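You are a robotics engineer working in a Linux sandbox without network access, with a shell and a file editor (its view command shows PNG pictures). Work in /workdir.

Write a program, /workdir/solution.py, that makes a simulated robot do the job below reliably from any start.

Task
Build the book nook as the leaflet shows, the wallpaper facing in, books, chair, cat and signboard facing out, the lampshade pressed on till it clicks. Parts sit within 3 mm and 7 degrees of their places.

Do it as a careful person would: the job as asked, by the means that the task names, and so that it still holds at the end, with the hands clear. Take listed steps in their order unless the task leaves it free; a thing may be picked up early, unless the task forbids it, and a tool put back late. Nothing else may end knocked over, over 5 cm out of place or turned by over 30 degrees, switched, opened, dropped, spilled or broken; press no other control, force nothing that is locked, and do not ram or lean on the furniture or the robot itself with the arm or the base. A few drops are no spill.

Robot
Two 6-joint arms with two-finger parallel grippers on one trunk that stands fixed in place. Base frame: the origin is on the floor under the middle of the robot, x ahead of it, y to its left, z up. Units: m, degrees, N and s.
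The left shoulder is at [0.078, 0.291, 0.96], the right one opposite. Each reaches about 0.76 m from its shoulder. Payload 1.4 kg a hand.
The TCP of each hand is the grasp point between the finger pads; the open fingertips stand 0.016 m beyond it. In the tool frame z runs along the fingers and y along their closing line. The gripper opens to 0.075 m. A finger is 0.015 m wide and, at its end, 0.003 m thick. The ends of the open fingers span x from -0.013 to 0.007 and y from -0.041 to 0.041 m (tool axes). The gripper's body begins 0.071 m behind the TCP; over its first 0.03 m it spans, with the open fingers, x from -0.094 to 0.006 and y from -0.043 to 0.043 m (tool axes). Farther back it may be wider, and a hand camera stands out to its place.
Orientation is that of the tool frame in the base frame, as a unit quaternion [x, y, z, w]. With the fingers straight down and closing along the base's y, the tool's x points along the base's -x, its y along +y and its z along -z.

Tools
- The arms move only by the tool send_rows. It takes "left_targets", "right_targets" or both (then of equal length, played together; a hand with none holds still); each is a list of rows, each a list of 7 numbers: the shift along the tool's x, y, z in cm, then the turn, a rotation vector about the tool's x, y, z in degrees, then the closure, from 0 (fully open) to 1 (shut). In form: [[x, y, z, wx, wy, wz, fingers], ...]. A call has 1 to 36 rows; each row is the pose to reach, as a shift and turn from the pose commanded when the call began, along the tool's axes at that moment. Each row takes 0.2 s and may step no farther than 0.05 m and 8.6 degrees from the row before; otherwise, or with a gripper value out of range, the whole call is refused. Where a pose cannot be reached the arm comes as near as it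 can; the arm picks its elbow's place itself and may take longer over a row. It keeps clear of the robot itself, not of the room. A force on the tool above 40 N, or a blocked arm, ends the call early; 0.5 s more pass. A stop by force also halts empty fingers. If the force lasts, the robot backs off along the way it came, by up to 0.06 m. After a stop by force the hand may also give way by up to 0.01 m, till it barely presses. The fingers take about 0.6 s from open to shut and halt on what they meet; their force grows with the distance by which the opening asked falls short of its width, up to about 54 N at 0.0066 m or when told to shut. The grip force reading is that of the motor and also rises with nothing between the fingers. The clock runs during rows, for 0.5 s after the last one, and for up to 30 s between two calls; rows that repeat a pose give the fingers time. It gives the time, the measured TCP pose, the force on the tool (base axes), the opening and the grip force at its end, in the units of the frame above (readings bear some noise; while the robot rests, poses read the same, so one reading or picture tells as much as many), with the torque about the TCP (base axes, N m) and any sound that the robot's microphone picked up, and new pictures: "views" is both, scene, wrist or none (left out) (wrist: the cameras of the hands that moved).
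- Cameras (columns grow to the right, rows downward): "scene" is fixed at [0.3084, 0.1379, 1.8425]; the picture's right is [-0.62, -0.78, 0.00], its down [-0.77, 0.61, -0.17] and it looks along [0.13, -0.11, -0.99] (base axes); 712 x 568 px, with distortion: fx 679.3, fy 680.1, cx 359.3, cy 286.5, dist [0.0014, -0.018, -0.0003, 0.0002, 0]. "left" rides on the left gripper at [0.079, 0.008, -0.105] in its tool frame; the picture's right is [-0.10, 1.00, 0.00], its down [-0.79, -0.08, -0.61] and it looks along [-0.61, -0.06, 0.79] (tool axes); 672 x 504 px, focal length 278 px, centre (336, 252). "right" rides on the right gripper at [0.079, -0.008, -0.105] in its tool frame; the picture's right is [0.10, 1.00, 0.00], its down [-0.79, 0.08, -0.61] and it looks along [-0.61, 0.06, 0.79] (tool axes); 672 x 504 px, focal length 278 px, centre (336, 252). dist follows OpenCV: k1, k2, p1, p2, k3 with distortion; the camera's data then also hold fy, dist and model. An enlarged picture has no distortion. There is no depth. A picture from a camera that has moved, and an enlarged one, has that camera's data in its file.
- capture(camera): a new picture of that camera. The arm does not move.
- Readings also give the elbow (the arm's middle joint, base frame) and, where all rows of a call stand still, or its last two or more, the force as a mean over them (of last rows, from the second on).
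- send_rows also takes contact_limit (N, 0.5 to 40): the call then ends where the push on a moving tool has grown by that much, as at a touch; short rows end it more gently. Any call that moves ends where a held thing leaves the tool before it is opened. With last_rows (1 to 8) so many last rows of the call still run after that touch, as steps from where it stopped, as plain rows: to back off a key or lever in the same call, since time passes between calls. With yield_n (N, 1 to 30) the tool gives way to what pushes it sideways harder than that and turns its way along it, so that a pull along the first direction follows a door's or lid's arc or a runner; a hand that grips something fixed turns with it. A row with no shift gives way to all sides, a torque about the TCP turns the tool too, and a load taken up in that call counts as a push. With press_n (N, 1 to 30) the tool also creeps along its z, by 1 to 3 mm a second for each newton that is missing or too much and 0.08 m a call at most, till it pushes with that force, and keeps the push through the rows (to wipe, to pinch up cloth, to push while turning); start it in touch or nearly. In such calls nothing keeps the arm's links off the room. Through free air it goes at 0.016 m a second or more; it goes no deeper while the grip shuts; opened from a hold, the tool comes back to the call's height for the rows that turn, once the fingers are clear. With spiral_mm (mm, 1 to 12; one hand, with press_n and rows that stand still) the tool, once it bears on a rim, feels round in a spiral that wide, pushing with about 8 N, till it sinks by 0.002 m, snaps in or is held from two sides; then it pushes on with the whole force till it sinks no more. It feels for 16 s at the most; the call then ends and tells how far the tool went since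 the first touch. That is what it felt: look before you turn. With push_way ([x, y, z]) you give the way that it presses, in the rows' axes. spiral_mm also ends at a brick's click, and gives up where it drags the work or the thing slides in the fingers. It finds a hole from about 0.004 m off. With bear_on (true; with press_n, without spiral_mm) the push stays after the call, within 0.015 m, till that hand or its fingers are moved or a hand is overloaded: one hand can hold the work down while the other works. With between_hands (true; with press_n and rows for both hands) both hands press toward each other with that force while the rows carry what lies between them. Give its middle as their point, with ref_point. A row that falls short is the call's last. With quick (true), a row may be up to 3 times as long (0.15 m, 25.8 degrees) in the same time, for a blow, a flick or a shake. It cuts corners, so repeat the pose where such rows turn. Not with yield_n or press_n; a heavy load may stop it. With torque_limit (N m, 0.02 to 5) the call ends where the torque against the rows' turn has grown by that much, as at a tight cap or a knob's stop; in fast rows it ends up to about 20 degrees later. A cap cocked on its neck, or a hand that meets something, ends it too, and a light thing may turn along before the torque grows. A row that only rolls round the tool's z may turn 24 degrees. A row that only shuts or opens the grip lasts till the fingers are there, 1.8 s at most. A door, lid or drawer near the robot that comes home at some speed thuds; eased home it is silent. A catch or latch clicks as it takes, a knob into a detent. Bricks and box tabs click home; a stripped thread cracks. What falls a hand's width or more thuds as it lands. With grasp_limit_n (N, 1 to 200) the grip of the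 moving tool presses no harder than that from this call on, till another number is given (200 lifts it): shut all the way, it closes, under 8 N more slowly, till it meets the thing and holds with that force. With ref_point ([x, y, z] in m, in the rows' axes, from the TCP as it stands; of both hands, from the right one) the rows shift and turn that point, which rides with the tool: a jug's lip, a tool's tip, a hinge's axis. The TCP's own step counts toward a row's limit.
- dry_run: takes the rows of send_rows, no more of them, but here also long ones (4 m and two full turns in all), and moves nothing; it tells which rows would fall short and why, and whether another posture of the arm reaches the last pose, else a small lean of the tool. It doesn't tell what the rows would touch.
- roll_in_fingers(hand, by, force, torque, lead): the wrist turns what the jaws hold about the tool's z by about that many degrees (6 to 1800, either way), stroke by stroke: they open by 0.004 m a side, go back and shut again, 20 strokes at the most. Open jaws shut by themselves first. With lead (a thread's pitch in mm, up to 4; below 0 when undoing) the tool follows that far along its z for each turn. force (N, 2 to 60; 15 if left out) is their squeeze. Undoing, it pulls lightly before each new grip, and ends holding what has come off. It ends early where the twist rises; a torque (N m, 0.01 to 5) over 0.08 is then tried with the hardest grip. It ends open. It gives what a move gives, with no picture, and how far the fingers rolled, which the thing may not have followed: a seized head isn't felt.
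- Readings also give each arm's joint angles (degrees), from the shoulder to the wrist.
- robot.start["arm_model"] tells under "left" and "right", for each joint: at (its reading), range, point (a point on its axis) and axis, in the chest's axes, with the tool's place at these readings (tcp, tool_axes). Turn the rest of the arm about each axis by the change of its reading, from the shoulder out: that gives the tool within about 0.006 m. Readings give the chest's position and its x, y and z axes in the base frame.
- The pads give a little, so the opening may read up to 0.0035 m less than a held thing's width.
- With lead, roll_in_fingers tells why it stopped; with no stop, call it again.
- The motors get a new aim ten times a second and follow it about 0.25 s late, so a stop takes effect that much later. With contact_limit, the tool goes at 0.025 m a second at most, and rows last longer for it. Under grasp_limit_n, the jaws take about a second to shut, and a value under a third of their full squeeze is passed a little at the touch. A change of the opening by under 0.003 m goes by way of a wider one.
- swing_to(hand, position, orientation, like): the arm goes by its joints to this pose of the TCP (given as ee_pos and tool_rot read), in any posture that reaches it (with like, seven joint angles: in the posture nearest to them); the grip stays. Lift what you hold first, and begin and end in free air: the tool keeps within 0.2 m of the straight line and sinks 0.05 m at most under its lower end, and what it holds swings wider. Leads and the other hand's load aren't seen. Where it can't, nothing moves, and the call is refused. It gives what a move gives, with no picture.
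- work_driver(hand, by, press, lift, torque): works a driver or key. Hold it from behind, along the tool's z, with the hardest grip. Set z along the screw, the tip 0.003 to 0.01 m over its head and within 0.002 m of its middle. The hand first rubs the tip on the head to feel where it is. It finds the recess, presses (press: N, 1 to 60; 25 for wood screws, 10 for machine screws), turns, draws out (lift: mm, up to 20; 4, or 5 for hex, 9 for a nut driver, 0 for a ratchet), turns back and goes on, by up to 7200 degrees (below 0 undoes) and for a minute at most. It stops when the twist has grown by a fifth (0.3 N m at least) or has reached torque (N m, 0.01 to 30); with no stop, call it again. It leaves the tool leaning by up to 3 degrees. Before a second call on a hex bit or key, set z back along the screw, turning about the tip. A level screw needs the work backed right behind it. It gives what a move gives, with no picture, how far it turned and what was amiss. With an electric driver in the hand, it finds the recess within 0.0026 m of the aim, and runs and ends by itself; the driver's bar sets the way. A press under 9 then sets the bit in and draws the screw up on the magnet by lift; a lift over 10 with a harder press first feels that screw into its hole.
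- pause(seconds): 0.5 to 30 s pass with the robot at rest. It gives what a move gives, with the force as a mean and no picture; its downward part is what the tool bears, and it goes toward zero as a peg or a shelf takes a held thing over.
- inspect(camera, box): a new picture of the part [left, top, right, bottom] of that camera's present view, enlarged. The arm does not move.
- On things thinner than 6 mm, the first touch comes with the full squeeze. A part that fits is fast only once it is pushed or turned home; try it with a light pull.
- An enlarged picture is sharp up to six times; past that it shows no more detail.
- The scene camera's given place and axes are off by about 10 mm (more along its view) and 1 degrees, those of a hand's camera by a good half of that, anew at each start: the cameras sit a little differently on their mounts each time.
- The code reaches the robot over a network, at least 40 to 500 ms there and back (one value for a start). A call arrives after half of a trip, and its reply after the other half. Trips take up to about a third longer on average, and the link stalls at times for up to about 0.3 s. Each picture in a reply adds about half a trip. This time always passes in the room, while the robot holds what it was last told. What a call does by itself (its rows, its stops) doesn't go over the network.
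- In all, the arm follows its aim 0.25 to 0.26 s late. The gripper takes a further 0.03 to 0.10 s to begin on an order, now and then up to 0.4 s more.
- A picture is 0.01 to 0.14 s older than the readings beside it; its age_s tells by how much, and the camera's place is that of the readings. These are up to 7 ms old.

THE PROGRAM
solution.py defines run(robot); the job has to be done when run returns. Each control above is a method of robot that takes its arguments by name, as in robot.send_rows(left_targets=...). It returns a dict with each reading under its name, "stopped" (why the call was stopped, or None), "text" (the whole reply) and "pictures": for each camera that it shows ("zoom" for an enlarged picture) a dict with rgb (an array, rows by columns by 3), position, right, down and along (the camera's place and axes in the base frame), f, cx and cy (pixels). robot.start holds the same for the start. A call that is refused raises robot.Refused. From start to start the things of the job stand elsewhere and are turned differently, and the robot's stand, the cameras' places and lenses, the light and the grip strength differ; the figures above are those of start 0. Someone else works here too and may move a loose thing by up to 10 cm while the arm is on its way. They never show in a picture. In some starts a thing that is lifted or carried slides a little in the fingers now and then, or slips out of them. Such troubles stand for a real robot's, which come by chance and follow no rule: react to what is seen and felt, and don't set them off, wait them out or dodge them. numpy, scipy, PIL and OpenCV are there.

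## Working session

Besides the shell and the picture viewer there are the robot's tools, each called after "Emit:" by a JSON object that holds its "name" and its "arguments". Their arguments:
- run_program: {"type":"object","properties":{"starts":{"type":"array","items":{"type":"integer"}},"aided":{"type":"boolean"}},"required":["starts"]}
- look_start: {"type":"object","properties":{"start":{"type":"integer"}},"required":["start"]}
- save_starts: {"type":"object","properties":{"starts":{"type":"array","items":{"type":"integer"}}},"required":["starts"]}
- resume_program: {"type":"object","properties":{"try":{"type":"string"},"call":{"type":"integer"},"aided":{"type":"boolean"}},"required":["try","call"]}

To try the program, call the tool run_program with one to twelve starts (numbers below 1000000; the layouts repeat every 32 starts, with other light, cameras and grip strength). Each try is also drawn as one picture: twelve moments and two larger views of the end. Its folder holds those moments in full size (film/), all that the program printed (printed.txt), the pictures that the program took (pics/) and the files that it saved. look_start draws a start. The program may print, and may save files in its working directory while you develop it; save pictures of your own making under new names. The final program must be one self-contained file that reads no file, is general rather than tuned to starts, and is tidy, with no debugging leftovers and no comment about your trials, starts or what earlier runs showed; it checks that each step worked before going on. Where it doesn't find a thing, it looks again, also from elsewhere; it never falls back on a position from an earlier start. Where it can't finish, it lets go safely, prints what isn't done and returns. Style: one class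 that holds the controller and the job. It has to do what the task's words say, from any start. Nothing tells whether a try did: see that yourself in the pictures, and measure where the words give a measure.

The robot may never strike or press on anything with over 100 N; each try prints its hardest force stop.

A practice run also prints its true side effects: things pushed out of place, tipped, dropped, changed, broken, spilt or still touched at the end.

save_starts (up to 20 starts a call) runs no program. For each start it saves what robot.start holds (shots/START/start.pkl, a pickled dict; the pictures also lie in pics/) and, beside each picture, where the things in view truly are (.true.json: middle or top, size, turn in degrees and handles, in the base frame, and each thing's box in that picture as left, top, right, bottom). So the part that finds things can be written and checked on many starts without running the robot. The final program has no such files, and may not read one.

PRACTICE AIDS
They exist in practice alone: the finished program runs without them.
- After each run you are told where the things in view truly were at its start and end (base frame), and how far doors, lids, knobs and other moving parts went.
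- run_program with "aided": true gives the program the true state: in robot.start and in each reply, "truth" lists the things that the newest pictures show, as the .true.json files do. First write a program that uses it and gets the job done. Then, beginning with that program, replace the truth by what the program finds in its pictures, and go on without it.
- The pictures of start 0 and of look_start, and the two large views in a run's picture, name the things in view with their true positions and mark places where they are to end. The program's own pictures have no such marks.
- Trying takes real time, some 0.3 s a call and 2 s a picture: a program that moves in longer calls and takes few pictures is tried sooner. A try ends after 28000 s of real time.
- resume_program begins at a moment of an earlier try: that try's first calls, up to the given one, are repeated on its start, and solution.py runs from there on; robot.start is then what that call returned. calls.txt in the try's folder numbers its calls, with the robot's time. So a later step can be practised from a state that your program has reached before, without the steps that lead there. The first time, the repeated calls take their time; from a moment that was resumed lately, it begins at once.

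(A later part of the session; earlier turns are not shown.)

```bash
cd /workdir; cat src/kit.py
```

```text
# ---------------------------------------------------------------- the kit, in mm; the front of a part is its -y

TABLE_Z = 0.74
PLY, SLOT, TAB, PEG, BOARD, SHELF, WALL = 4.9, 5.4, 9.0, 4.5, 15.0, 30.0, 120.0
MAT, OAK, BIRCH, CHAR, CUT = (125, 150, 120), (210, 155, 87), (215, 175, 118), (38, 30, 22), (85, 65, 50)
BRASS, WALNUT, OCHRE, BLACK = (115, 95, 25), (82, 60, 43), (160, 115, 42), (30, 30, 30)
FLOOR_PEGS = [(-56, 43), (-20, 43), (56, 42), (10, 14), (30, 14), (-28, -8), (20, -28)]


def peg(x, y, z, paint=(190, 150, 100)):
    return lathe([(2.5, z), (2.5, z + 2.4), (1.9, z + 3.8), (0.8, z + PEG)], paint, (x, y), 12)


def coat(ground, axis, side, *areas, rest=None):
    """Paint with convex areas of other colours on the faces that look to this side of an axis."""
    def paint(points, normals):
        colour = np.tile(np.array(ground, float), (len(points), 1))
        flat = np.delete(points, axis, axis=1)
        for line, shade in areas:
            way, to = np.diff(line, axis=0), flat[:, None] - line[:-1]
            colour[(way[:, 0] * to[..., 1] >= way[:, 1] * to[..., 0]).all(1)] = shade
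        away = normals[:, axis] * side < 0.5
        colour[away] = ground if rest is None else rest(normals[away])
        return colour
    return paint


def plywood(ground=(150, 115, 70), *areas):
    return coat(ground, 1, -1, *areas, rest=lambda n: np.where(n[:, 1:2] > 0.5, (150, 115, 70), CUT))


def plate(outline, paint):
    return Solid([(x, y, z) for x, z in outline for y in (-PLY / 2, PLY / 2)], paint)


def mirrored(outline):
    return [(side * x, z) for x, z in outline for side in (-1, 1)]


def tab(x, width, z=0.0, length=-TAB):
    end = z + length
    half = [(width / 2, z), (width / 2, end - math.copysign(1.3, length)), (width / 2 - 1.3, end)]
    return plate(np.array(mirrored(half)) + (x, 0), plywood())


def rounded(width, low, high, radius):
    corners = ((1, high - radius), (-1, high - radius), (-1, low + radius), (1, low + radius))
    line = [(side * (width / 2 - radius) + radius * math.cos(a), z + radius * math.sin(a))
            for k, (side, z) in enumerate(corners) for a in (k + np.arange(5) / 4) * math.pi / 2]
    return np.array(line + line[:1])


def cushion(xs, ys, zs, radius=3.1):
    a = np.radians([0, 30, 60, 90])
    ways = np.array([(math.cos(u) * math.cos(v), math.sin(u) * math.cos(v), math.sin(v)) for u in a for v in a])
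    return Solid(np.concatenate([(x, y, z) + radius * (ways - 1) * (i, j, k) for x, i in zip(xs, (-1, 1))
                                 for y, j in zip(ys, (-1, 1)) for z, k in zip(zs, (-1, 1))]), OCHRE)


def tube(path, radius, paint):
    """A bent rod through these (x, z) points."""
    t, points = np.radians(range(0, 360, 30)), np.insert(np.array(path, float), 1, 0, axis=1)
    rings = [radius * (np.outer(np.cos(t), np.cross(unit(way), (0, 1, 0))) + np.outer(np.sin(t), (0, 1, 0)))
             for way in np.diff(points, axis=0)]
    return [Solid(np.r_[a + ring, b + ring], paint) for a, b, ring in zip(points, points[1:], rings)]


def board(length, width, colour, areas=(), pegs=()):
    """A floor plate or rack: a dark cut edge over a paler base."""
    xs, ys = (-length / 2, length / 2), (-width / 2, width / 2)
    top = box(xs, ys, (-10, 0), coat(colour, 2, 1, *areas, rest=lambda n: CHAR))
    solids = [top, box(xs, ys, (-BOARD, -10), UNKNOWN, False)] + [peg(x, y, 0) for x, y in pegs]
    return Shape(solids, *([marks([line for line, _ in areas], 2, 0, 1)] if areas else []))


def floor_shape():
    red = (187, 76, 61)
    rug = [(ellipse(7, -10, 46 - inset, 36 - inset), colour) for inset, colour in
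           ((0, red), (4.1, (245, 220, 160)), (5.8, red), (9.5, (85, 105, 105)), (12.4, red))]
    slots = [(x, 60, 20.9, SLOT) for x in (-40, 40)] + [(x, y, SLOT, 20.9) for x in (-75, 75) for y in (-35, 35)]
    slots += [(-50, -46, 16.9, SLOT), (20, -60, 12.9, SLOT), (56, -60, 12.9, SLOT)]
    return board(170, 140, OAK, rug + [(rectangle(*slot), CHAR) for slot in slots], FLOOR_PEGS)


def shelf_shape(colour, pegs):
    books = rectangle(0, 17.05, 51, 19.9)
    case = box((-28, 28), (-9.95, 9.95), (0, SHELF), coat(colour, 1, -1, (books, UNKNOWN)))
    return Shape([case] + [peg(x, 0, SHELF) for x in pegs], marks([books], 1, -9.95, -1))


def turned(colour, *profiles, top=None, sides=24):
    return Shape([lathe(profile, colour, sides=sides) for profile in profiles] + ([top] if top else []))


def chair_shape():
    return Shape([box((-18.1, 18.1), (-15, 15), (0, 5.5), (60, 42, 30)), cushion((-17, 17), (8.5, 16.1), (5.5, 42)),
                  cushion((-12.1, 12.1), (-16, 9.2), (5.5, 16)), cushion((-19.1, -12.1), (-15, 12.3), (5.5, 25.2)),
                  cushion((12.1, 19.1), (-15, 12.3), (5.5, 25.2))])


def plant_shape():
    return Shape([lathe([(6.75, 0), (8.4, 11.2), (7.5, 11.7)], (105, 60, 38)),
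                  lathe([(6.1, 12), (8.3, 15.6), (8.3, 19.1), (7.2, 21.5), (3.5, 24.4)], (80, 120, 60), sides=16)])


def teapot_shape():
    china = (185, 186, 175)
    belly = lathe([(6.65, 0), (8.27, 5), (8.12, 9.3), (7.48, 10.8), (4.8, 13.5), (0.1, 17)], china)
    return Shape([belly] + tube([(-7, 4.6), (-11.2, 5), (-11.2, 11.2), (-6, 11.75)], 0.8, china)
                 + tube([(7, 6.6), (10.4, 7.9), (12.05, 12.2)], 1.2, china))


def wall_shape(width, tabs, paper, frame, inner, top_tabs=(-45, 45)):
    areas = [(rectangle(0, 17, width + 2, 36), (65, 45, 25)), frame, inner]
    solids = [plate(rectangle(0, 60, width, 120), plywood(paper, *areas))]
    solids += [tab(x, 20) for x in (-tabs, tabs)] + [tab(x, 14, 120, 8) for x in top_tabs]
    return Shape(solids, marks([[(-width / 2, 35), (width / 2, 35)], frame[0], inner[0]], 1, -PLY / 2, -1))


def sign_shape():
    ink, lines = (38, 32, 42), [rounded(96 - 2 * inset, inset, 26 - inset, 4.2 - inset / 2) for inset in (1.45, 2.5)]
    face = plate(rounded(96, 0, 26, 4.2), plywood(ink, (lines[0], (130, 110, 70)), (lines[1], ink)))
    return Shape([face, tab(0, 30)], marks(lines, 1, -PLY / 2, -1))


def railing_shape():
    paint = plywood((125, 102, 65))
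    bars = [(0, 2.6, 56, 5.2), (0, 23.6, 56, 5)] + [(x, 13.15, 5, 15.9) for x in (-13, 0, 13)]
    bars += [(x, 13.15, 4.5, 15.9) for x in (-25.75, 25.75)]
    return Shape([plate(rectangle(*bar), paint) for bar in bars] + [tab(x, 12) for x in (-18, 18)])


def cat_shape():
    belly = np.maximum(ellipse(0, 8, 5.1, 9), (-9, 0))
    paint = plywood((150, 92, 35), (belly, (150, 138, 112)))
    body = mirrored([(11.9, 0), (13.5, 8.2), (12.9, 13.9), (10.5, 20), (6.2, 24.5)])
    head = mirrored([(6.2, 24.5), (8.3, 27), (8.9, 29.8), (8.2, 35.9), (3.2, 37.3)])
    ears = [[(8.2 * side, 35.9), (8 * side, 41.9), (3.2 * side, 37.3)] for side in (-1, 1)]
    return Shape([plate(outline, paint) for outline in [body, head] + ears] + [tab(0, 16)],
                 marks([belly[np.r_[-10:0, 1:43]]], 1, -PLY / 2, -1))


def beam_shape():
    slots = [rectangle(x, 0, 5.5, 15.2) for x in (-75, 75)] + [rectangle(0, 0, 31, 5.5)]
    paint = coat((125, 90, 70), 2, 1, *[(slot, UNKNOWN) for slot in slots], rest=lambda n: (60, 42, 32))
    return Shape([box((-85, 85), (-12, 12), (0, 8.8), paint)], marks(slots, 2, 8.8, 1))


def leaflet_shape():
    card = [(x, y + back, z) for x in (-210, 210) for y, z in ((0, 0), (148.5, 257.2)) for back in (0, 2)]
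    prop = [(x, y, z) for x in (-208, 208) for y, z in ((5, 0), (175, 0), (150, 250))]
    return Shape([Solid(card, (215, 215, 195)), Solid(prop, UNKNOWN, False)])


PAD, TIP = np.array([-1.5, 0, 11]) * MM, np.array([3.5, 0, 15.5]) * MM
FINGER_END = np.array([[6.5, 0, 16], [-6, 0, 16]]) * MM
LEANS = (-22.5, -15, -7.5, 0, 7.5, 15, 22.5, 30, 37.5, 43, 47, 50, 53)
DETOUR = 7.0
ALONG, ACROSS, AROUND = (0, 180), (90, 270), range(0, 360, 15)
LIFT = (np.eye(4), shift(z=28 * MM))


def slanted(side, across, height, slant, swing=0.0):
    """A plate off its seat toward one side and leaning that way, with the ends of its tabs at this place."""
    return (shift(0, side * across * MM, (height - TAB) * MM) @ turn(2, swing * RAD) @ turn(0, -side * slant * RAD)
            @ shift(z=TAB * MM))


def grips(point, width, headings=AROUND, skews=(0,), pad=PAD, extra=0.0, lowest=1.5):
    """Ways to take a part at a point where it is this wide. A skewed hand turns the part as it shuts."""
    return [SimpleNamespace(point=np.array(point) * MM, width=width * MM, heading=heading, skew=skew, pad=pad,
                            cost=extra, lowest=min(lowest, point[2]) * MM) for heading in headings for skew in skews]


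def peg_grips():
    pairs = [(np.array(a), np.array(b)) for a, b in itertools.combinations(FLOOR_PEGS, 2) if 30 < math.dist(a, b) < 55]
    return [grip for a, b in pairs for grip in grips((*(a + b) / 2, 0), math.dist(a, b) + 5,
            math.atan2(*(b - a)[::-1]) / RAD + np.array(ACROSS), pad=TIP, extra=np.linalg.norm(a + b) / 80)]


class Kind:
    """A thing of the kit: its shape, the hand's poses to hold it, and its seat (x, y, z, turn) on the floor plate.

    Symmetry is how many of its turns look the same, 0 for a round part. Depth is how far it sinks into its seat.
    Holds of one family leave the part in the hand in the same way.
    """

    def __init__(self, name, shape, ways=(), seat=(0, 0, 0, 0), on=(), symmetry=1, depth=PEG):
        self.name, self.shape, self.on, self.symmetry, self.depth = name, shape, on, symmetry, depth * MM
        self.seat = upright(*np.array(seat[:3]) * MM, seat[3] * RAD)
        self.turns = np.array([turn(2, a * RAD) for a in range(0, 360, 360 // symmetry if symmetry else 15)])
        self.cloud, self.outward = shape_cloud(shape), 1 if name.endswith("wall") else -1
        self.way_in = LIFT + ((slanted(self.outward, 4, 9, 8.5),) if depth == TAB else ())
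        self.grips, holds, families, spans, costs = [], [], [], [], []
        for grip, lean in itertools.product(ways, LEANS):
            hold = tool_pose(grip.point, (grip.heading + grip.skew) * RAD, lean * RAD) @ shift(*-grip.pad)
            hold[2, 3] += max(0, grip.lowest - apply(hold, FINGER_END)[:, 2].min())
            self.grips.append(grip)
            holds.append(hold)
            costs.append(grip.cost + ((lean - 12) / 25) ** 2)
            families.append((*grip.point, grip.width, lean, grip.heading % (360 / symmetry) if symmetry else 0))
            x, y, z = apply(inv(hold), self.cloud).T
            between = (x < 10 * MM) & (x > 0.9 * np.minimum(z, 0) - 24 * MM)
            spans.append(round(2 * np.abs(y[between]).max(), 3) if grip.skew else grip.width)
        self.holds, self.spans, self.costs = np.array(holds), np.array(spans), np.array(costs)
        self.skews = np.array([abs(grip.skew) / 8 for grip in self.grips])
        self.square = self.skews == 0
        self.coarse = self.square & np.array([grip.heading % 30 != 15 for grip in self.grips], bool)
        self.families = np.unique(np.array(families), axis=0, return_inverse=True)[1].ravel() if ways else None

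    def by_family(self, costs):
        """The least of the holds' costs in each family, along the last axis."""
        order = np.argsort(self.families, kind="stable")
        return np.minimum.reduceat(costs[..., order], np.flatnonzero(np.diff(self.families[order], prepend=-1)), -1)


def kit():
    """The leaflet, the two racks, the floor plate and then the parts in the leaflet's order."""
    skews = (0, -13, 13, -26, 26)
    shelf = grips((0, 0, 21), 20, ALONG, skews) + grips((0, 0, 21), 56, ACROSS, skews, extra=0.3)
    chair = grips((0, 0, 17), 38.2, ACROSS, skews) + grips((0, 0, 12), 32, ALONG, skews, extra=1)
    wall = [grip for x in (0, -25, 25) for grip in grips((x, 0, 107), PLY, ALONG, extra=abs(x) / 50)]
    lamp = turned(BRASS, [(9.8, 0), (9.8, 5.3), (4.45, 8.6)], [(4.45, 8.6), (4.45, 29.6)],
                  [(4.45, 29.6), (5.85, 34.2), (5.85, 47.6), (4.45, 52.3)], [(4.45, 52.3), (4.45, 62)],
                  top=peg(0, 0, 62, BRASS))
    shade = turned((205, 185, 135), [(12.9, 0), (13.7, 0.7), (13.3, 4.6), (9.2, 19.1)], sides=32)
    stool = turned((52, 98, 90), [(9.1, 0), (10.5, 12), (8, 15)])
    leg = turned(WALNUT, [(9.8, 0), (9.9, 5.5), (4.15, 9)], [(4.15, 9), (4.15, 11.4)],
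                 [(4.15, 11.4), (6.5, 13.7), (6.5, 24)], top=peg(0, 0, 24))
    disc = turned((195, 155, 100), [(16.2, 0), (17, 8.6)], top=peg(0, 0, 8.6), sides=32)
    window = wall_shape(144, 40, (125, 115, 85), (rectangle(33, 77, 46, 62), (40, 30, 22)),
                        (rectangle(33, 77, 40.4, 56.4), (80, 100, 115)), ())
    picture = wall_shape(125, 35, (35, 70, 45), (rectangle(-6.5, 78.8, 40, 42.5), (130, 85, 30)),
                         (rectangle(-6.5, 78.8, 34.6, 37.1), (130, 120, 95)))
    clock = wall_shape(125, 35, (115, 48, 36), (ellipse(0, 82, 16, 16), (45, 35, 25)),
                       (ellipse(0, 82, 13.6, 13.6), (170, 170, 145)))
    beam, side_walls = (beam_shape(), grips((0, 0, 7), 24, ALONG, lowest=3.2)), ("picture wall", "clock wall")
    teapot = grips((0, 0, 9), 16.9, [heading for heading in AROUND if not 50 < heading % 180 < 130])
    teapot += grips((0, 0, 9), 16.9, (30, 210), (30, 45)) + grips((0, 0, 9), 16.9, (150, 330), (-30, -45))
    return [
        Kind("leaflet", leaflet_shape()),
        Kind("wall rack", board(160, 120, BIRCH)),
        Kind("small rack", board(260, 50, BIRCH)),
        Kind("floor", floor_shape(), peg_grips()),
        Kind("red shelf", shelf_shape((130, 52, 45), (-18, 18)), shelf, (-38, 43, 0, 0)),
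        Kind("green shelf", shelf_shape((52, 92, 56), (-18, 18)), shelf, (-38, 43, SHELF, 0), ["red shelf"]),
        Kind("blue shelf", shelf_shape((48, 66, 102), (0,)), shelf, (-38, 43, 2 * SHELF, 0), ["green shelf"]),
        Kind("pot plant", plant_shape(), grips((0, 0, 13), 17), (-38, 43, 3 * SHELF, 0), ["blue shelf"], 0),
        Kind("lamp stand", lamp, grips((0, 0, 40), 11.9), (56, 42, 0, 0), symmetry=0),
        Kind("lampshade", shade, grips((0, 0, 6), 27), (56, 42, 62, 0), ["lamp stand"], 0),
        Kind("armchair", chair_shape(), chair, (20, 14, 0, 0)),
        Kind("footstool", stool, grips((0, 0, 11), 21), (20, -28, 0, 0), symmetry=0),
        Kind("table leg", leg, grips((0, 0, 19), 13), (-28, -8, 0, 0), symmetry=0),
        Kind("table disc", disc, grips((0, 0, 7), 34), (-28, -8, 24, 0), ["table leg"], 0),
        Kind("teapot", teapot_shape(), teapot, (-28, -8, 32.6, 0), ["table disc"]),
        Kind("railing", railing_shape(), grips((0, 0, 18), PLY, ALONG), (38, -60, 0, 0), depth=TAB),
        Kind("cat", cat_shape(), grips((0, 0, 24), PLY, ALONG), (-50, -46, 0, 0), depth=TAB),
        Kind("window wall", window, wall, (0, 60, 0, 0), depth=TAB),
        Kind("picture wall", picture, wall, (-75, 0, 0, 90), depth=TAB),
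        Kind("clock wall", clock, wall + grips((0, 0, 107), PLY, ALONG, skews[1:], extra=2 * DETOUR), (75, 0, 0, -90), depth=TAB),
        Kind("back beam", *beam, (0, 45, 120, 0), side_walls, 2, 8),
        Kind("front beam", *beam, (0, -45, 120, 0), side_walls, 2, 8),
        Kind("signboard", sign_shape(), grips((0, 0, 16), PLY, ALONG), (0, -45, 128.8, 0), ["front beam"], depth=TAB),
    ]


RACKED = {"clock wall": ("wall rack", 0, -42), "picture wall": ("wall rack", 0, 0), "window wall": ("wall rack", 0, 42),
          "signboard": ("small rack", -70, 0), "railing": ("small rack", 35.5, 0), "cat": ("small rack", 107.5, 0)}
BACKDROP = Body(Shape([box((-200, 1400), (-1000, 1200), (600, 660), MAT, False)]), np.eye(4))
ROBOT_STAND = Body(Shape([box((-100, 175), (-430, 430), (700, 850), UNKNOWN, False)]
                         + [lathe([(102, 850), (102, 1250)], UNKNOWN, (60, y), 12, False) for y in (-300, 300)]), np.eye(4))
```

```bash
cd /workdir; cat src/room.py; cat tmp/dry.py; cat tmp/stress.py; cat tmp/st.py; cat tmp/pkg.sh; cat tmp/new.py
```

```text
# ---------------------------------------------------------------- free room and ways through it

MARGINS = np.array([1.5, 3, 5, 8, 12, 19, 30]) * MM
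CELL, MAP_CORNER, MAP_SIZE = 1.5 * MM, np.array([0.05, -0.78]), (680, 1100)


def grid(*ranges, pitch=8.0):
    """Points on the outside of a box, given in mm."""
    ticks = [np.linspace(a, b, int(math.ceil((b - a) / pitch)) + 1) for a, b in ranges]
    points = np.stack(np.meshgrid(*ticks), -1).reshape(-1, 3)
    return points[((points == points.min(0)) | (points == points.max(0))).any(1)] * MM


@functools.lru_cache(64)
def finger_cloud(gap):
    slices = []
    for z in np.r_[16:-10:-4, -12:-52:-7]:
        back, thick = np.interp(-z, (-16, 0, 40, 50), (-6, -18, -60, -95)), np.interp(-z, (-16, 10, 50), (3, 7.5, 24))
        slices.append(grid((back, 7), (gap / MM / 2, gap / MM / 2 + thick), (z, z), pitch=5 if z > -10 else 9))
    return np.concatenate([part * (1, side, 1) for part in slices for side in (-1, 1)])


@functools.lru_cache(64)
def palm_cloud(gap):
    wide, around = gap / MM / 2 + 28, np.arange(40) * math.pi / 20
    wrist = [np.c_[r * np.cos(around) - 44, r * np.sin(around), np.full(40, z)] * MM
             for r, z in ((30, -110), (45, -137), (80, -140), (70, -195))]
    return np.concatenate([grid((-97, 7), (-wide, wide), (-50, -50), pitch=9), grid((-97, 7), (-48, 48), (-88, -62), pitch=13),
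                           grid((7, 67), (-10, 10), (-122, -108), pitch=14),
                           grid((67, 95), (-22, 22), (-122, -99), pitch=10), *wrist])


class Room:
    """Maps of how high the things reach, each grown by one of the margins."""

    def __init__(self, bodies, ground=0.0):
        pieces = [apply(body.pose, solid.points) for body in bodies for solid in body.shape.solids]
        pieces = [(points[:, 2].max(), cv2.convexHull(np.int32(np.round((points[:, 1::-1] - MAP_CORNER[::-1]) / CELL * 8))))
                  for points in pieces if points[:, 2].max() > ground]
        self.maps = np.empty((len(MARGINS), *MAP_SIZE), np.int16)
        for heights, margin in zip(self.maps, MARGINS):
            heights[:] = round((ground + margin) * 1e4)
            for top, outline in sorted(pieces, key=lambda piece: piece[0]):
                cv2.fillConvexPoly(heights, outline, round((top + margin) * 1e4), shift=3)
                cv2.polylines(heights, [outline], True, round((top + margin) * 1e4), round(2 * margin / CELL), shift=3)

    def lift(self, poses, cloud, levels):
        """By how much each pose must rise for these points, carried by it, to keep the margin of this number."""
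        result, levels = np.zeros(len(poses)), np.broadcast_to(levels, len(poses)).astype(np.int32)
        for first in range(0, len(poses), 60):
            some = slice(first, first + 60)
            rows = np.float32(poses[some, :3].transpose(1, 0, 2))
            x, y, z = rows.reshape(-1, 4).dot(np.float32(np.c_[cloud, np.ones(len(cloud))].T)).reshape(3, -1, len(cloud))
            i, j = (np.clip((v - corner) / CELL + 0.5, 0, size - 1).astype(np.int32)
                    for v, corner, size in zip((x, y), MAP_CORNER.tolist(), MAP_SIZE))
            tops = self.maps.ravel()[(levels[some, None] * MAP_SIZE[0] + i) * MAP_SIZE[1] + j]
            result[some] = (tops * np.float32(1e-4) - z).max(1)
        return result

    def clearance(self, poses, cloud):
        """For each pose, the widest margin by which these points keep clear."""
        kept = np.zeros(len(poses), int)
        for step in (4, 2, 1):
            kept += step * (self.lift(poses, cloud, kept + step - 1) < 0)
        return np.r_[0, MARGINS][kept]

    def in_sight(self, eyes, points, short=8 * MM):
        """Whether the lines from the eyes are free up to a little short of the points."""
        eyes, points = np.broadcast_arrays(eyes, points)
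        lines = np.zeros((len(eyes), 4, 4))
        lines[:, :3, 3] = points + short * unit(eyes - points)
        lines[:, :3, 0] = eyes - lines[:, :3, 3]
        return self.lift(lines, np.outer(np.linspace(0, 1, 50) ** 2, (1, 0, 0)), 0) < 0


def poses_of(states):
    """Tool poses from rows of x, y, z, heading and lean."""
    x, y, z, heading, lean = np.moveaxis(np.asarray(states, float), -1, 0)
    ch, sh, cl, sl, none = np.cos(heading), np.sin(heading), np.cos(lean), np.sin(lean), 0 * x
    rows = [(-ch * cl, -sh, ch * sl, x), (-sh * cl, ch, sh * sl, y), (-sl, none, -cl, z), (none, none, none, none + 1)]
    return np.stack([np.stack(row, -1) for row in rows], -2)


def state_of(T, arm):
    """The reverse, with the heading counted the way that this arm's wrist can turn."""
    azimuth = math.atan2(*(T[1::-1, 3] - arm.base[1::-1]))
    return np.r_[T[:3, 3], azimuth + wrap(math.atan2(-T[0, 1], T[1, 1]) - azimuth), math.atan2(-T[2, 0], -T[2, 2])]


LEVEL_SCALE = np.array([1, 1, 0, 0.12, 0.2])


def arch(along, heights):
    """The lowest bow that stays above these heights."""
    points = np.r_[np.c_[along, heights], [(along[0], -1), (along[-1], -1)]]
    top = np.sort([k for k in ConvexHull(points).vertices if k < len(along)])
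    return np.interp(along, along[top], heights[top])


def find_way(arm, room, cloud, start, goal):
    """States of the tool, one for each row, on a way that keeps well clear of all things; None if there is none."""
    ends, random = np.array([start, goal]), np.random.default_rng(0)
    own = room.clearance(poses_of(ends), cloud)
    own[own == 0] = -3 * MM
    _, own_joints, own_stretch = arm.solve(poses_of(ends))

    def length(a, b):
        return np.linalg.norm((b - a) * LEVEL_SCALE, axis=-1)

    def reachable(states):
        _, joints, stretch = arm.solve(poses_of(states))
        return (joints > min(3 * RAD, own_joints.min() - 0.5 * RAD)) & (stretch > min(4 * MM, own_stretch.min() - MM))

    def needed(states, margin):
        wanted = np.minimum(margin, (own + 0.7 * length(states[:, None], ends)).min(1))
        levels = np.searchsorted(MARGINS, wanted + 1e-6) - 1
        return (states[:, 2] + room.lift(poses_of(states), cloud, np.maximum(levels, 0))) * (levels >= 0)

    def course(a, b, margin):
        states = np.linspace(a, b, int(length(a, b) / (0.5 * margin)) + 2)
        out = np.array([a, b])[:, :2] - arm.base[:2]
        radius, azimuth = (np.linspace(*pair, len(states)) for pair in (np.hypot(*out.T), np.arctan2(*out.T[::-1])))
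        states[:, :2] = arm.base[:2] + radius[:, None] * np.c_[np.cos(azimuth), np.sin(azimuth)]
        along = np.cumsum(np.r_[0, length(states[:-1], states[1:]) + 1e-6])
        states[:, 2] = arch(along, np.maximum(states[:, 2], ndimage.maximum_filter1d(needed(states, margin), 3)))
        return states if reachable(states).all() else None

    steps = [(far * math.cos(end[3] + a), far * math.sin(end[3] + a), 0, 0, 0) + end for end in ends
             for a in np.arange(8) * math.pi / 4 for far in (0.05, 0.11, 0.18)]
    between = start + random.random((150, 1)) * (goal - start)
    between[:, :2] += (arm.base[:2] - between[:, :2]) * random.uniform(-0.3, 0.55, (150, 1))
    between += random.normal(size=(150, 5)) * (0.04, 0.04, 0, 0.3, 0.25)
    for margin in MARGINS[:1:-1]:
        legs = [course(start, goal, margin)]
        if legs[0] is None:
            nodes = np.r_[steps, between]
            nodes[:, 2] = np.maximum(nodes[:, 2], needed(nodes, margin))
            nodes = nodes[reachable(nodes)]
            nodes = nodes[np.argsort(length(start, nodes) + length(nodes, goal))]
            legs = join(nodes, ends, functools.partial(course, margin=margin), length)
        if legs:
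            return paced(np.concatenate([[start], *legs, [goal]]), room, cloud)
    return None


def join(nodes, ends, course, length):
    """Legs from one end to the other by way of one node, or else of two."""
    firsts, lasts = [], []
    for node in nodes:
        first, last = course(ends[0], node), course(node, ends[1])
        if first is not None and last is not None:
            return [first, last]
        firsts += [] if first is None else [first]
        lasts += [] if last is None else [last]
    pairs = sorted(itertools.product(firsts, lasts),
                   key=lambda pair: sum(length(*leg) for leg in itertools.pairwise((ends[0], pair[0][-1], pair[1][0], ends[1]))))
    for first, last in pairs[:250]:
        middle = course(first[-1], last[0])
        if middle is not None:
            return [first, middle, last]
    return None


def paced(states, room, cloud):
    """One state for each row: slow at the ends, at sharp corners and where there is little room."""
    steps = np.diff(states, axis=0) * (1, 1, 1, 0.27, 0.27)
    keep = np.linalg.norm(steps, axis=1) > 1e-5
    states, steps = states[np.r_[True, keep]], steps[keep]
    along = np.cumsum(np.r_[0, np.linalg.norm(steps, axis=1)])
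    straight = np.r_[-1, (unit(steps[1:]) * unit(steps[:-1])).sum(1), -1][:len(along)]

    def at(places):
        return np.stack([np.interp(places, along, column) for column in states.T], -1)

    places, rows = np.r_[along, np.arange(0, along[-1], 8 * MM)], [0.0]
    limits = 5 * MM + room.clearance(poses_of(at(places)), cloud)
    limits[:len(along)] *= np.maximum(straight, 5 * MM / limits[:len(along)])
    while rows[-1] < along[-1]:
        rows.append(rows[-1] + np.sqrt(limits ** 2 + 8 * MM * np.abs(places - rows[-1])).min())
    return at(np.array(rows[1:] or [1.0]) * along[-1] / max(rows[-1], 1e-9))


def ramp(value, least, plenty):
    """A cost that is 0 where there is plenty, 2 at the least that will do and endless below."""
    return np.where(value < least, np.inf, 2 * (np.maximum(plenty - value, 0) / (plenty - least)) ** 2)


def reach_costs(arm, places, holds, path=LIFT):
    """How hard it is for an arm to take a thing at these places, and with these holds, through the poses of a path."""
    costs = []
    for step in path:
        q, joints, stretch = arm.solve(places @ step @ holds)
        costs.append(ramp(joints, 4 * RAD, 14 * RAD) + ramp(stretch, 3 * MM, 30 * MM)
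                     + 0.3 * np.abs(q[..., 4]) + 0.15 * np.abs(q[..., 5]))
    return np.max(costs, 0)


def room_costs(arm, tools, gaps, others, *gripped):
    """How hard it is to have the hand at these poses, and by how much the fingers keep clear of the other bodies."""
    room, whole = Room(others), Room(others + list(gripped), TABLE_Z)
    fingers, palm = np.zeros(len(tools)), np.zeros(len(tools))
    for gap in np.unique(gaps):
        fingers[gaps == gap] = room.clearance(shift(z=4 * MM) @ tools[gaps == gap], finger_cloud(gap))
        palm[gaps == gap] = whole.clearance(tools[gaps == gap], palm_cloud(gap))
    seen = room.in_sight((tools @ arm.mount)[:, :3, 3], tools[:, :3, 3])
    return 2 * ramp(fingers, 1.4 * MM, 9 * MM) + 1.5 * ramp(palm, 2.9 * MM, 14 * MM) + 2.0 * ~seen, fingers


def drag_costs(ways):
    """How hard it is to draw a rack these ways by a wall in it, which gives way to a pull along its length."""
    x, y, *_, angle = ways.T
    along = np.maximum(np.abs(x), np.abs(x * np.cos(angle) + y * np.sin(angle)))
    return ramp(-along / np.linalg.norm([x, y, 0.09 * angle + 1e-9], axis=0), -0.65, -0.3)


def cheapest(costs, *additions):
    """The number of the least cost, once these functions are added, which are called only while more than 1 may be gained."""
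    costs, stages = np.array(costs, float), np.zeros(len(costs), int)
    while stages[k := np.argmin(costs)] < len(additions) and costs[k] < np.inf:
        costs[k] += additions[stages[k]](k) - 1
        stages[k] += 1
    return k


def corners_at(poses, shape):
    return np.einsum("nij,kj->nki", poses[:, :3, :3], shape.corners) + poses[:, None, :3, 3]


def around(at, xs, ys, angles):
    """Poses that are shifted and turned from this one, by millimetres and degrees."""
    return np.array([shift(x * MM, y * MM) @ at @ turn(2, angle * RAD) for x in xs for y in ys for angle in angles])


def footprint(*bodies):
    return cv2.convexHull(np.float32(np.concatenate([apply(body.pose, body.shape.corners)[:, :2] for body in bodies])))[:, 0]


def distance_between(one, two):
    """The widest gap along any side of two convex outlines; it is below 0 where they overlap."""
    gaps = []
    for a, b in ((one, two), (two, one)):
        normals = unit((np.roll(a, -1, 0) - a)[:, ::-1] * (1, -1))
        gaps.append(((b @ normals.T).min(0) - (a @ normals.T).max(0)).max())
    return max(gaps)
# kinematic dry run of the plan with perfect sight
exec(open('/workdir/tmp/new.py').read())
class Kin:
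    class Refused(Exception): pass
    def __init__(s,n): s.start=pickle.load(open(f'/workdir/shots/{n if os.path.exists(f"/workdir/shots/{n}") else 0}/start.pkl','rb')); s.t=0
Arm.bend=lambda *a:np.zeros(6); Arm.learn_lag=lambda *a:None
class Dry(BookNook):
    def send(s,arm,aims,closure=None):
        arm.closure=arm.closure if closure is None else closure
        arm.aim=aims[-1]; arm.angles=arm.solve(arm.aim)[0]; s.clicked|=arm.load is not None and arm.load.name=='lampshade' and abs(arm.load.pose[2,3]-.817)<.002; s.robot.t+=.2*len(aims)+.7
        arm.gap=max(OPEN*(1-arm.closure),getattr(arm,'width',0) if arm.closure==1 else 0)
    def picture(s,*a,**k): s.pics+=1
    def outline(s,*a): pass
    def see(s,*a,**k): return True
    def take(s,arm,thing,k):
        g=thing.kind.grips[k]; arm.width=g.width; c=s.hold_costs(thing,thing.pose,s.bodies([thing]))[s.arms.index(arm),k]
        s.line.append(f'{thing.name[:8]} {arm.side[0]} l{LEANS[k%len(LEANS)]:.0f} c{c:.1f}'+(f' sk{g.skew}' if g.skew else '')); super().take(arm,thing,k)
    def square_up(s,arm,thing,grip):
        g=SimpleNamespace(**dict(vars(grip),skew=0)); super().square_up(arm,thing,g)
    def drag(s,arm,board,goal): s.push(arm,board,[(goal,1)],step=.006)
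    def mount(s,arm,part):
        at=s.seat(part)@part.kind.turns; at=at[s.easiest(arm,at)]; tool=at@inv(part.relative)
        s.line[-1]+=f'+{reach_costs(arm,at[None],inv(part.relative),part.kind.way_in)[0]:.1f}+{room_costs(arm,tool[None],np.array([arm.gap+.008]),s.bodies([part]))[0][0]:.1f}'; super().mount(arm,part)
    def set_down(s,arm,spots,c): s.line[-1]+=f' STOW{spots[0,:2,3]}'; super().set_down(arm,spots,c)
    def slide(s,b,h,goal): a=b.pose; super().slide(b,h,goal); s.line[-1]+=f' SLIDE{a[:2,3]}{yaw_of(a)/RAD:.0f}>{goal[:2,3]}{yaw_of(goal)/RAD:.0f} '
if os.environ.get('FAST'): Dry.way=lambda s,arm,goal,gap: goal[None]
def layout(n):
    L=layout0(n); P=L['poses']
    if abs(yaw_of(P['small rack'])/RAD+90)>90: P['small rack']=P['small rack']@turn(2,math.pi)
    if P['leaflet'][1,3]<-.3: P['leaflet']=upright(.76,-.03,TABLE_Z,-90*RAD)
    return L
def layout0(n):
    fs=sorted(glob.glob(f'/workdir/runs/*_start{n}/end.pkl'))
    for f in fs[::-1]:
        L=pickle.load(open(f,'rb'))['layout']
        if len(L['poses'])==23 and 'get_to_know ok' in open(f[:-7]+'log.txt').read(): return L
    L=pickle.load(open(f'/workdir/tmp/lay{n}.pkl','rb')); return L
def setup(n,L):
    job=Dry(Kin(n)); job.pics=0; job.line=[]; job.mat=L['mat']
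    for name,T in L['poses'].items():
        if name in RACKED: r,x,y=RACKED[name]; job.things[name].put(job.things[r],shift(x*MM,y*MM),spread(1,1,1,1))
        else: job.things[name].put(None,upright(*T[:2,3],TABLE_Z-job.things[name].shape.low[2],yaw_of(T)),spread(1,1,1,1))
    for arm in job.arms: arm.friction*=0; arm.lag*=0; job.send(arm,[poses_of(arm.rest)])
    return job
def dry(n,L):
    job=setup(n,L); t0=time.time()
    try:
        for _ in range(60):
            if all(p.seated for p in job.parts): break
            job.step()
        r='ok'
    except Trouble as e: r='FAIL '+str(e)
    return job,f'{n} {r} sim {job.robot.t:.0f}s pics {job.pics} cpu {time.time()-t0:.0f}s'
if __name__=='__main__':
    for n in map(int,sys.argv[1:]):
        job,r=dry(n,layout(n)); print(r,'\n   ',' | '.join(l for l in job.line if os.environ.get('ALL') or any(w in l for w in('SLIDE','STOW','window','picture','clock','bea','front'))),flush=True)
src=open('/workdir/tmp/dry.py').read(); exec(src[:src.index("if __name__")])
BASES=[int(x) for x in os.environ.get('BASES','32 33 34 35 36 37 38 39 40 41 42 43').split()]
KINDS={k.name:k for k in kit()}
def synth(seed):
    r=np.random.default_rng(seed); n=BASES[seed%len(BASES)]; L=layout(n); P={k:v.copy() for k,v in L['poses'].items() if k not in RACKED}
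    def free(name,T):
        o=footprint(Body(KINDS[name].shape,T))
        return inside(L['mat'],o).min()>.004 and all(distance_between(o,footprint(Body(KINDS[m].shape,P[m])))>.014 for m in P if m!=name)
    def jig(name,d,a,flip):
        for _ in range(60):
            T=shift(*r.uniform(-d,d,2))@P[name]@turn(2,(flip+r.uniform(-a,a))*RAD)
            if free(name,T): P[name]=T; return
    jig('floor',.015,20,r.choice([0,0,0,90,180,270])); jig('wall rack',.02,14,0); jig('small rack',.01,6,0)
    for m in P:
        if m.endswith('beam'): jig(m,.01,8,0)
        elif m not in('floor','wall rack','small rack','leaflet'): jig(m,.03,180,0)
    fx=P['floor'][0,3]; S=shift(r.uniform(max(-.02,.465-fx),min(.02,.59-fx)),r.uniform(-.035,.035))
    for m in P:
        if m not in('floor','wall rack','small rack','leaflet') and min(math.dist((S@P[m])[:2,3],(.06,y)) for y in(.3,-.3))>.67: P[m]=shift(-.025)@P[m] if free(m,shift(-.025)@P[m]) else P[m]
    return n,dict(mat=L['mat']+S[:2,3],poses=dict({k:S@v for k,v in P.items()},**{k:None for k in RACKED}))
if __name__=='__main__':
    for s in map(int,sys.argv[1:]):
        n,L=synth(s); job,r=dry(n,L); hard=[l for l in job.line if any(float(x)>4.5 for x in __import__('re').findall(r'[c+](\d+\.\d|inf)',l))]
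        y=lambda m:round(yaw_of(L['poses'][m])/RAD)
        print(f'S{s}',r,y('floor'),y('wall rack'),y('small rack'),'stows',sum('STOW' in l for l in job.line),'slides',sum('SLIDE' in l for l in job.line),' | '.join(l.split(' S')[0] for l in hard),flush=True)
exec(open('/workdir/tmp/new.py').read())
class FR(Fake):
    Refused=KeyError
def state(run,st,name):
    job=BookNook(FR(32)); S=pickle.load(open(f'/workdir/runs/{run}_start{st}/{name}','rb'))
    job.belief.blocks,job.belief.mean,job.belief.covariance=S['b']; par=dict(job.things,**{a.side:a for a in job.arms})
    for n,(p,l,s) in S['things'].items(): t=job.things[n]; t.parent=par.get(p); t.local=l; t.seated=s
    for a,d in zip(job.arms,S['arms']): vars(a).update(d); a.load=job.things.get(a.load)
    job.scene.lens.given,job.scene.balance=S['scene']; vars(job).update(S['extra']); return job
def xyz(T): return np.r_[T[:3,3]*1e3,yaw_of(T)/RAD]
def plan(job,path='/workdir/tmp/a.png'):
    im=np.full((900,1500,3),255,np.uint8); px=lambda p:np.int32(np.c_[(0.8-p[:,1])*1000,(0.95-p[:,0])*1000])
    cv2.polylines(im,[px(job.mat)],True,(0,160,0))
    for t in job.things.values():
        if t.known:
            o=px(footprint(t.body)); cv2.polylines(im,[o],True,(0,0,0) if not t.seated else (200,0,0))
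            if t.kind.symmetry==1: cv2.line(im,*map(tuple,px(apply(t.pose,[(0,0,0),(0,t.shape.low[1]-.008,0)])).tolist()),(255,0,255))
            if not t.seated and not t.parent: cv2.putText(im,t.name,tuple(int(v) for v in o.mean(0)),0,.4,(0,0,200))
    for a in job.arms: cv2.circle(im,tuple(int(v) for v in px(a.base[None])[0]),680,(200,200,200))
    im=im[100:720,100:1300]; cv2.imwrite(path,im); return im
def table(job,p,costs):
    k=p.kind; n=len(LEANS)
    with np.printoptions(precision=1,linewidth=200):
        for a in (0,1):
            for g in range(0,len(k.holds),n):
                if np.isfinite(costs[a,g:g+n]).any(): print('   ','LR'[a],k.grips[g].point[0],k.grips[g].heading,k.grips[g].skew,costs[a,g:g+n])
#!/bin/bash
# run a python script over numbers on two cores
s=$1; shift; echo "$@" | tr ' ' '\n' | OMP_NUM_THREADS=1 OPENBLAS_NUM_THREADS=1 xargs -P2 -n1 python3 $s
import sys,pickle,time,glob,json,os
for f in ['geom','vision','kit','belief','arm','room','eyes','job']: exec(compile(open(f'/workdir/src/{f}.py').read(),f'/workdir/src/{f}.py','exec'))
sys.path.insert(0,'/workdir/tmp'); from mont import mont
np.set_printoptions(precision=2,suppress=True,linewidth=170)
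class Fake:
    def __init__(s,n): s.start=pickle.load(open(f'/workdir/shots/{n}/start.pkl','rb'))
class Scene:
    """offline robot with scene zooms from tiles"""
    def __init__(s,n,run='012'):
        s.D=D=pickle.load(open(f'/workdir/runs/{run}_start{n}/D.pkl','rb')); s.start=D['start']; s.truth=D['start']['truth']; s.calls=0
        W=D['whole']; h,w=W['rgb'].shape[:2]; s.big=np.zeros((4*h,4*w,3),np.uint8); base=View(W)
        for b,p,_ in D['tiles']:
            v=View(p); xs,ys=np.meshgrid(np.arange(4*b[0],4*b[2]),np.arange(4*b[1],4*b[3]))
            px=v.project(base.eye+base.rays(np.stack([(xs+.5)/4-.5,(ys+.5)/4-.5],-1))).astype(np.float32)
            s.big[ys,xs]=cv2.remap(p['rgb'],px[...,0],px[...,1],cv2.INTER_LINEAR,borderMode=cv2.BORDER_REPLICATE)
    def inspect(s,camera,box):
        s.calls+=1; W=dict(s.D['whole']); h,w=W['rgb'].shape[:2]; k=w/(box[2]-box[0])
        if k>1.01:
            M=np.array([[4/k,0,4*box[0]+2/k-.5],[0,4/k,4*box[1]+2/k-.5]]); src=s.big if k>3 else cv2.GaussianBlur(s.big,(0,0),1.6/k)
            W.update(rgb=cv2.warpAffine(src,M,(w,h),flags=cv2.INTER_CUBIC|cv2.WARP_INVERSE_MAP,borderMode=cv2.BORDER_REPLICATE),f=W['f']*k,cx=(W['cx']-box[0])*k,cy=(W['cy']-box[1])*k)
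        return {'pictures':{'zoom':W}}
```

```bash
cd /workdir; ls runs | tail -22; cat tmp/sum.py; python3 tmp/sum.py 034 66 | cut -c1-220 | head -120
```

```text
027_start32
027_start34
027_start36
027_start37
027_start39
027_start42
028_start42
029_start42
030_start42
031_start65
031_start66
031_start69
031_start74
032_start66
032_start69
032_start74
033_start66
033_start67
033_start69
034_start12
034_start13
034_start66
# compact summary of runs: python3 tmp/sum.py 018 [starts]
import sys,glob,re
for d in sorted(glob.glob(f'/workdir/runs/{sys.argv[1]}_start*')):
    n=d.split('start')[1]
    if sys.argv[2:] and n not in sys.argv[2:]: continue
    out=[]; L=open(d+'/log.txt').read().split('\n'); looks=0
    for i,l in enumerate(L):
        s=l.strip()
        if s.startswith('> mount'): looks=0
        if s.startswith('look'): looks+=1
        m=re.search(r' c(\d+)',s); c=m.group(1) if m else ''
        if s.startswith('APPROVE'):
            nm=re.match(r'APPROVE p\d+ (.*?) (True|False)',s); out.append(f'{nm.group(1)[:7]}:{looks}'+('' if nm.group(2)=='True' else ' NOT'+s[nm.end():]))
        elif s.startswith('!!'): out.append('!'+re.sub(r' t\d+','',s[11:]).replace('the ','').replace('; commanded pose is now measured one',''))
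        elif s.startswith('WATCH'): out.append('watch')
        elif s.startswith('> right'): out.append('RIGHT')
        elif s.startswith('> slide'): out.append('slide '+s.split()[2]+'@'+c)
        elif s.startswith('> take'): last=s.split()[3]
        elif s.startswith('> set_down'): out.append('stow '+last)
        elif s.startswith('call') and 'heard' in s and 'snap' not in s: out.append('HEARD'+s[4:60])
        elif s.startswith('Traceback'):
            e=[x.strip() for x in L[i:] if x.strip()]; k=next((j for j,x in enumerate(e) if x.startswith('END')),len(e))
            if 'Trouble' not in e[k-1]: out.append('EXC '+' / '.join([x.split(', ')[-1] for x in e[:k] if x.startswith('File')][-3:])+' '+e[k-1][:70])
        elif s.startswith('END'): out.append(s[:30])
    print(n,' | '.join(out))
66 stow front | stow back | slide floor@92 | !floor is not where it was c94 p49 | slide floor@99 | red she:4 | green s:4 | blue sh:3 | watch | pot pla:3 | lamp st:4 | lampsha:3 | stow armchair | armchai:3 | watch | foots
```

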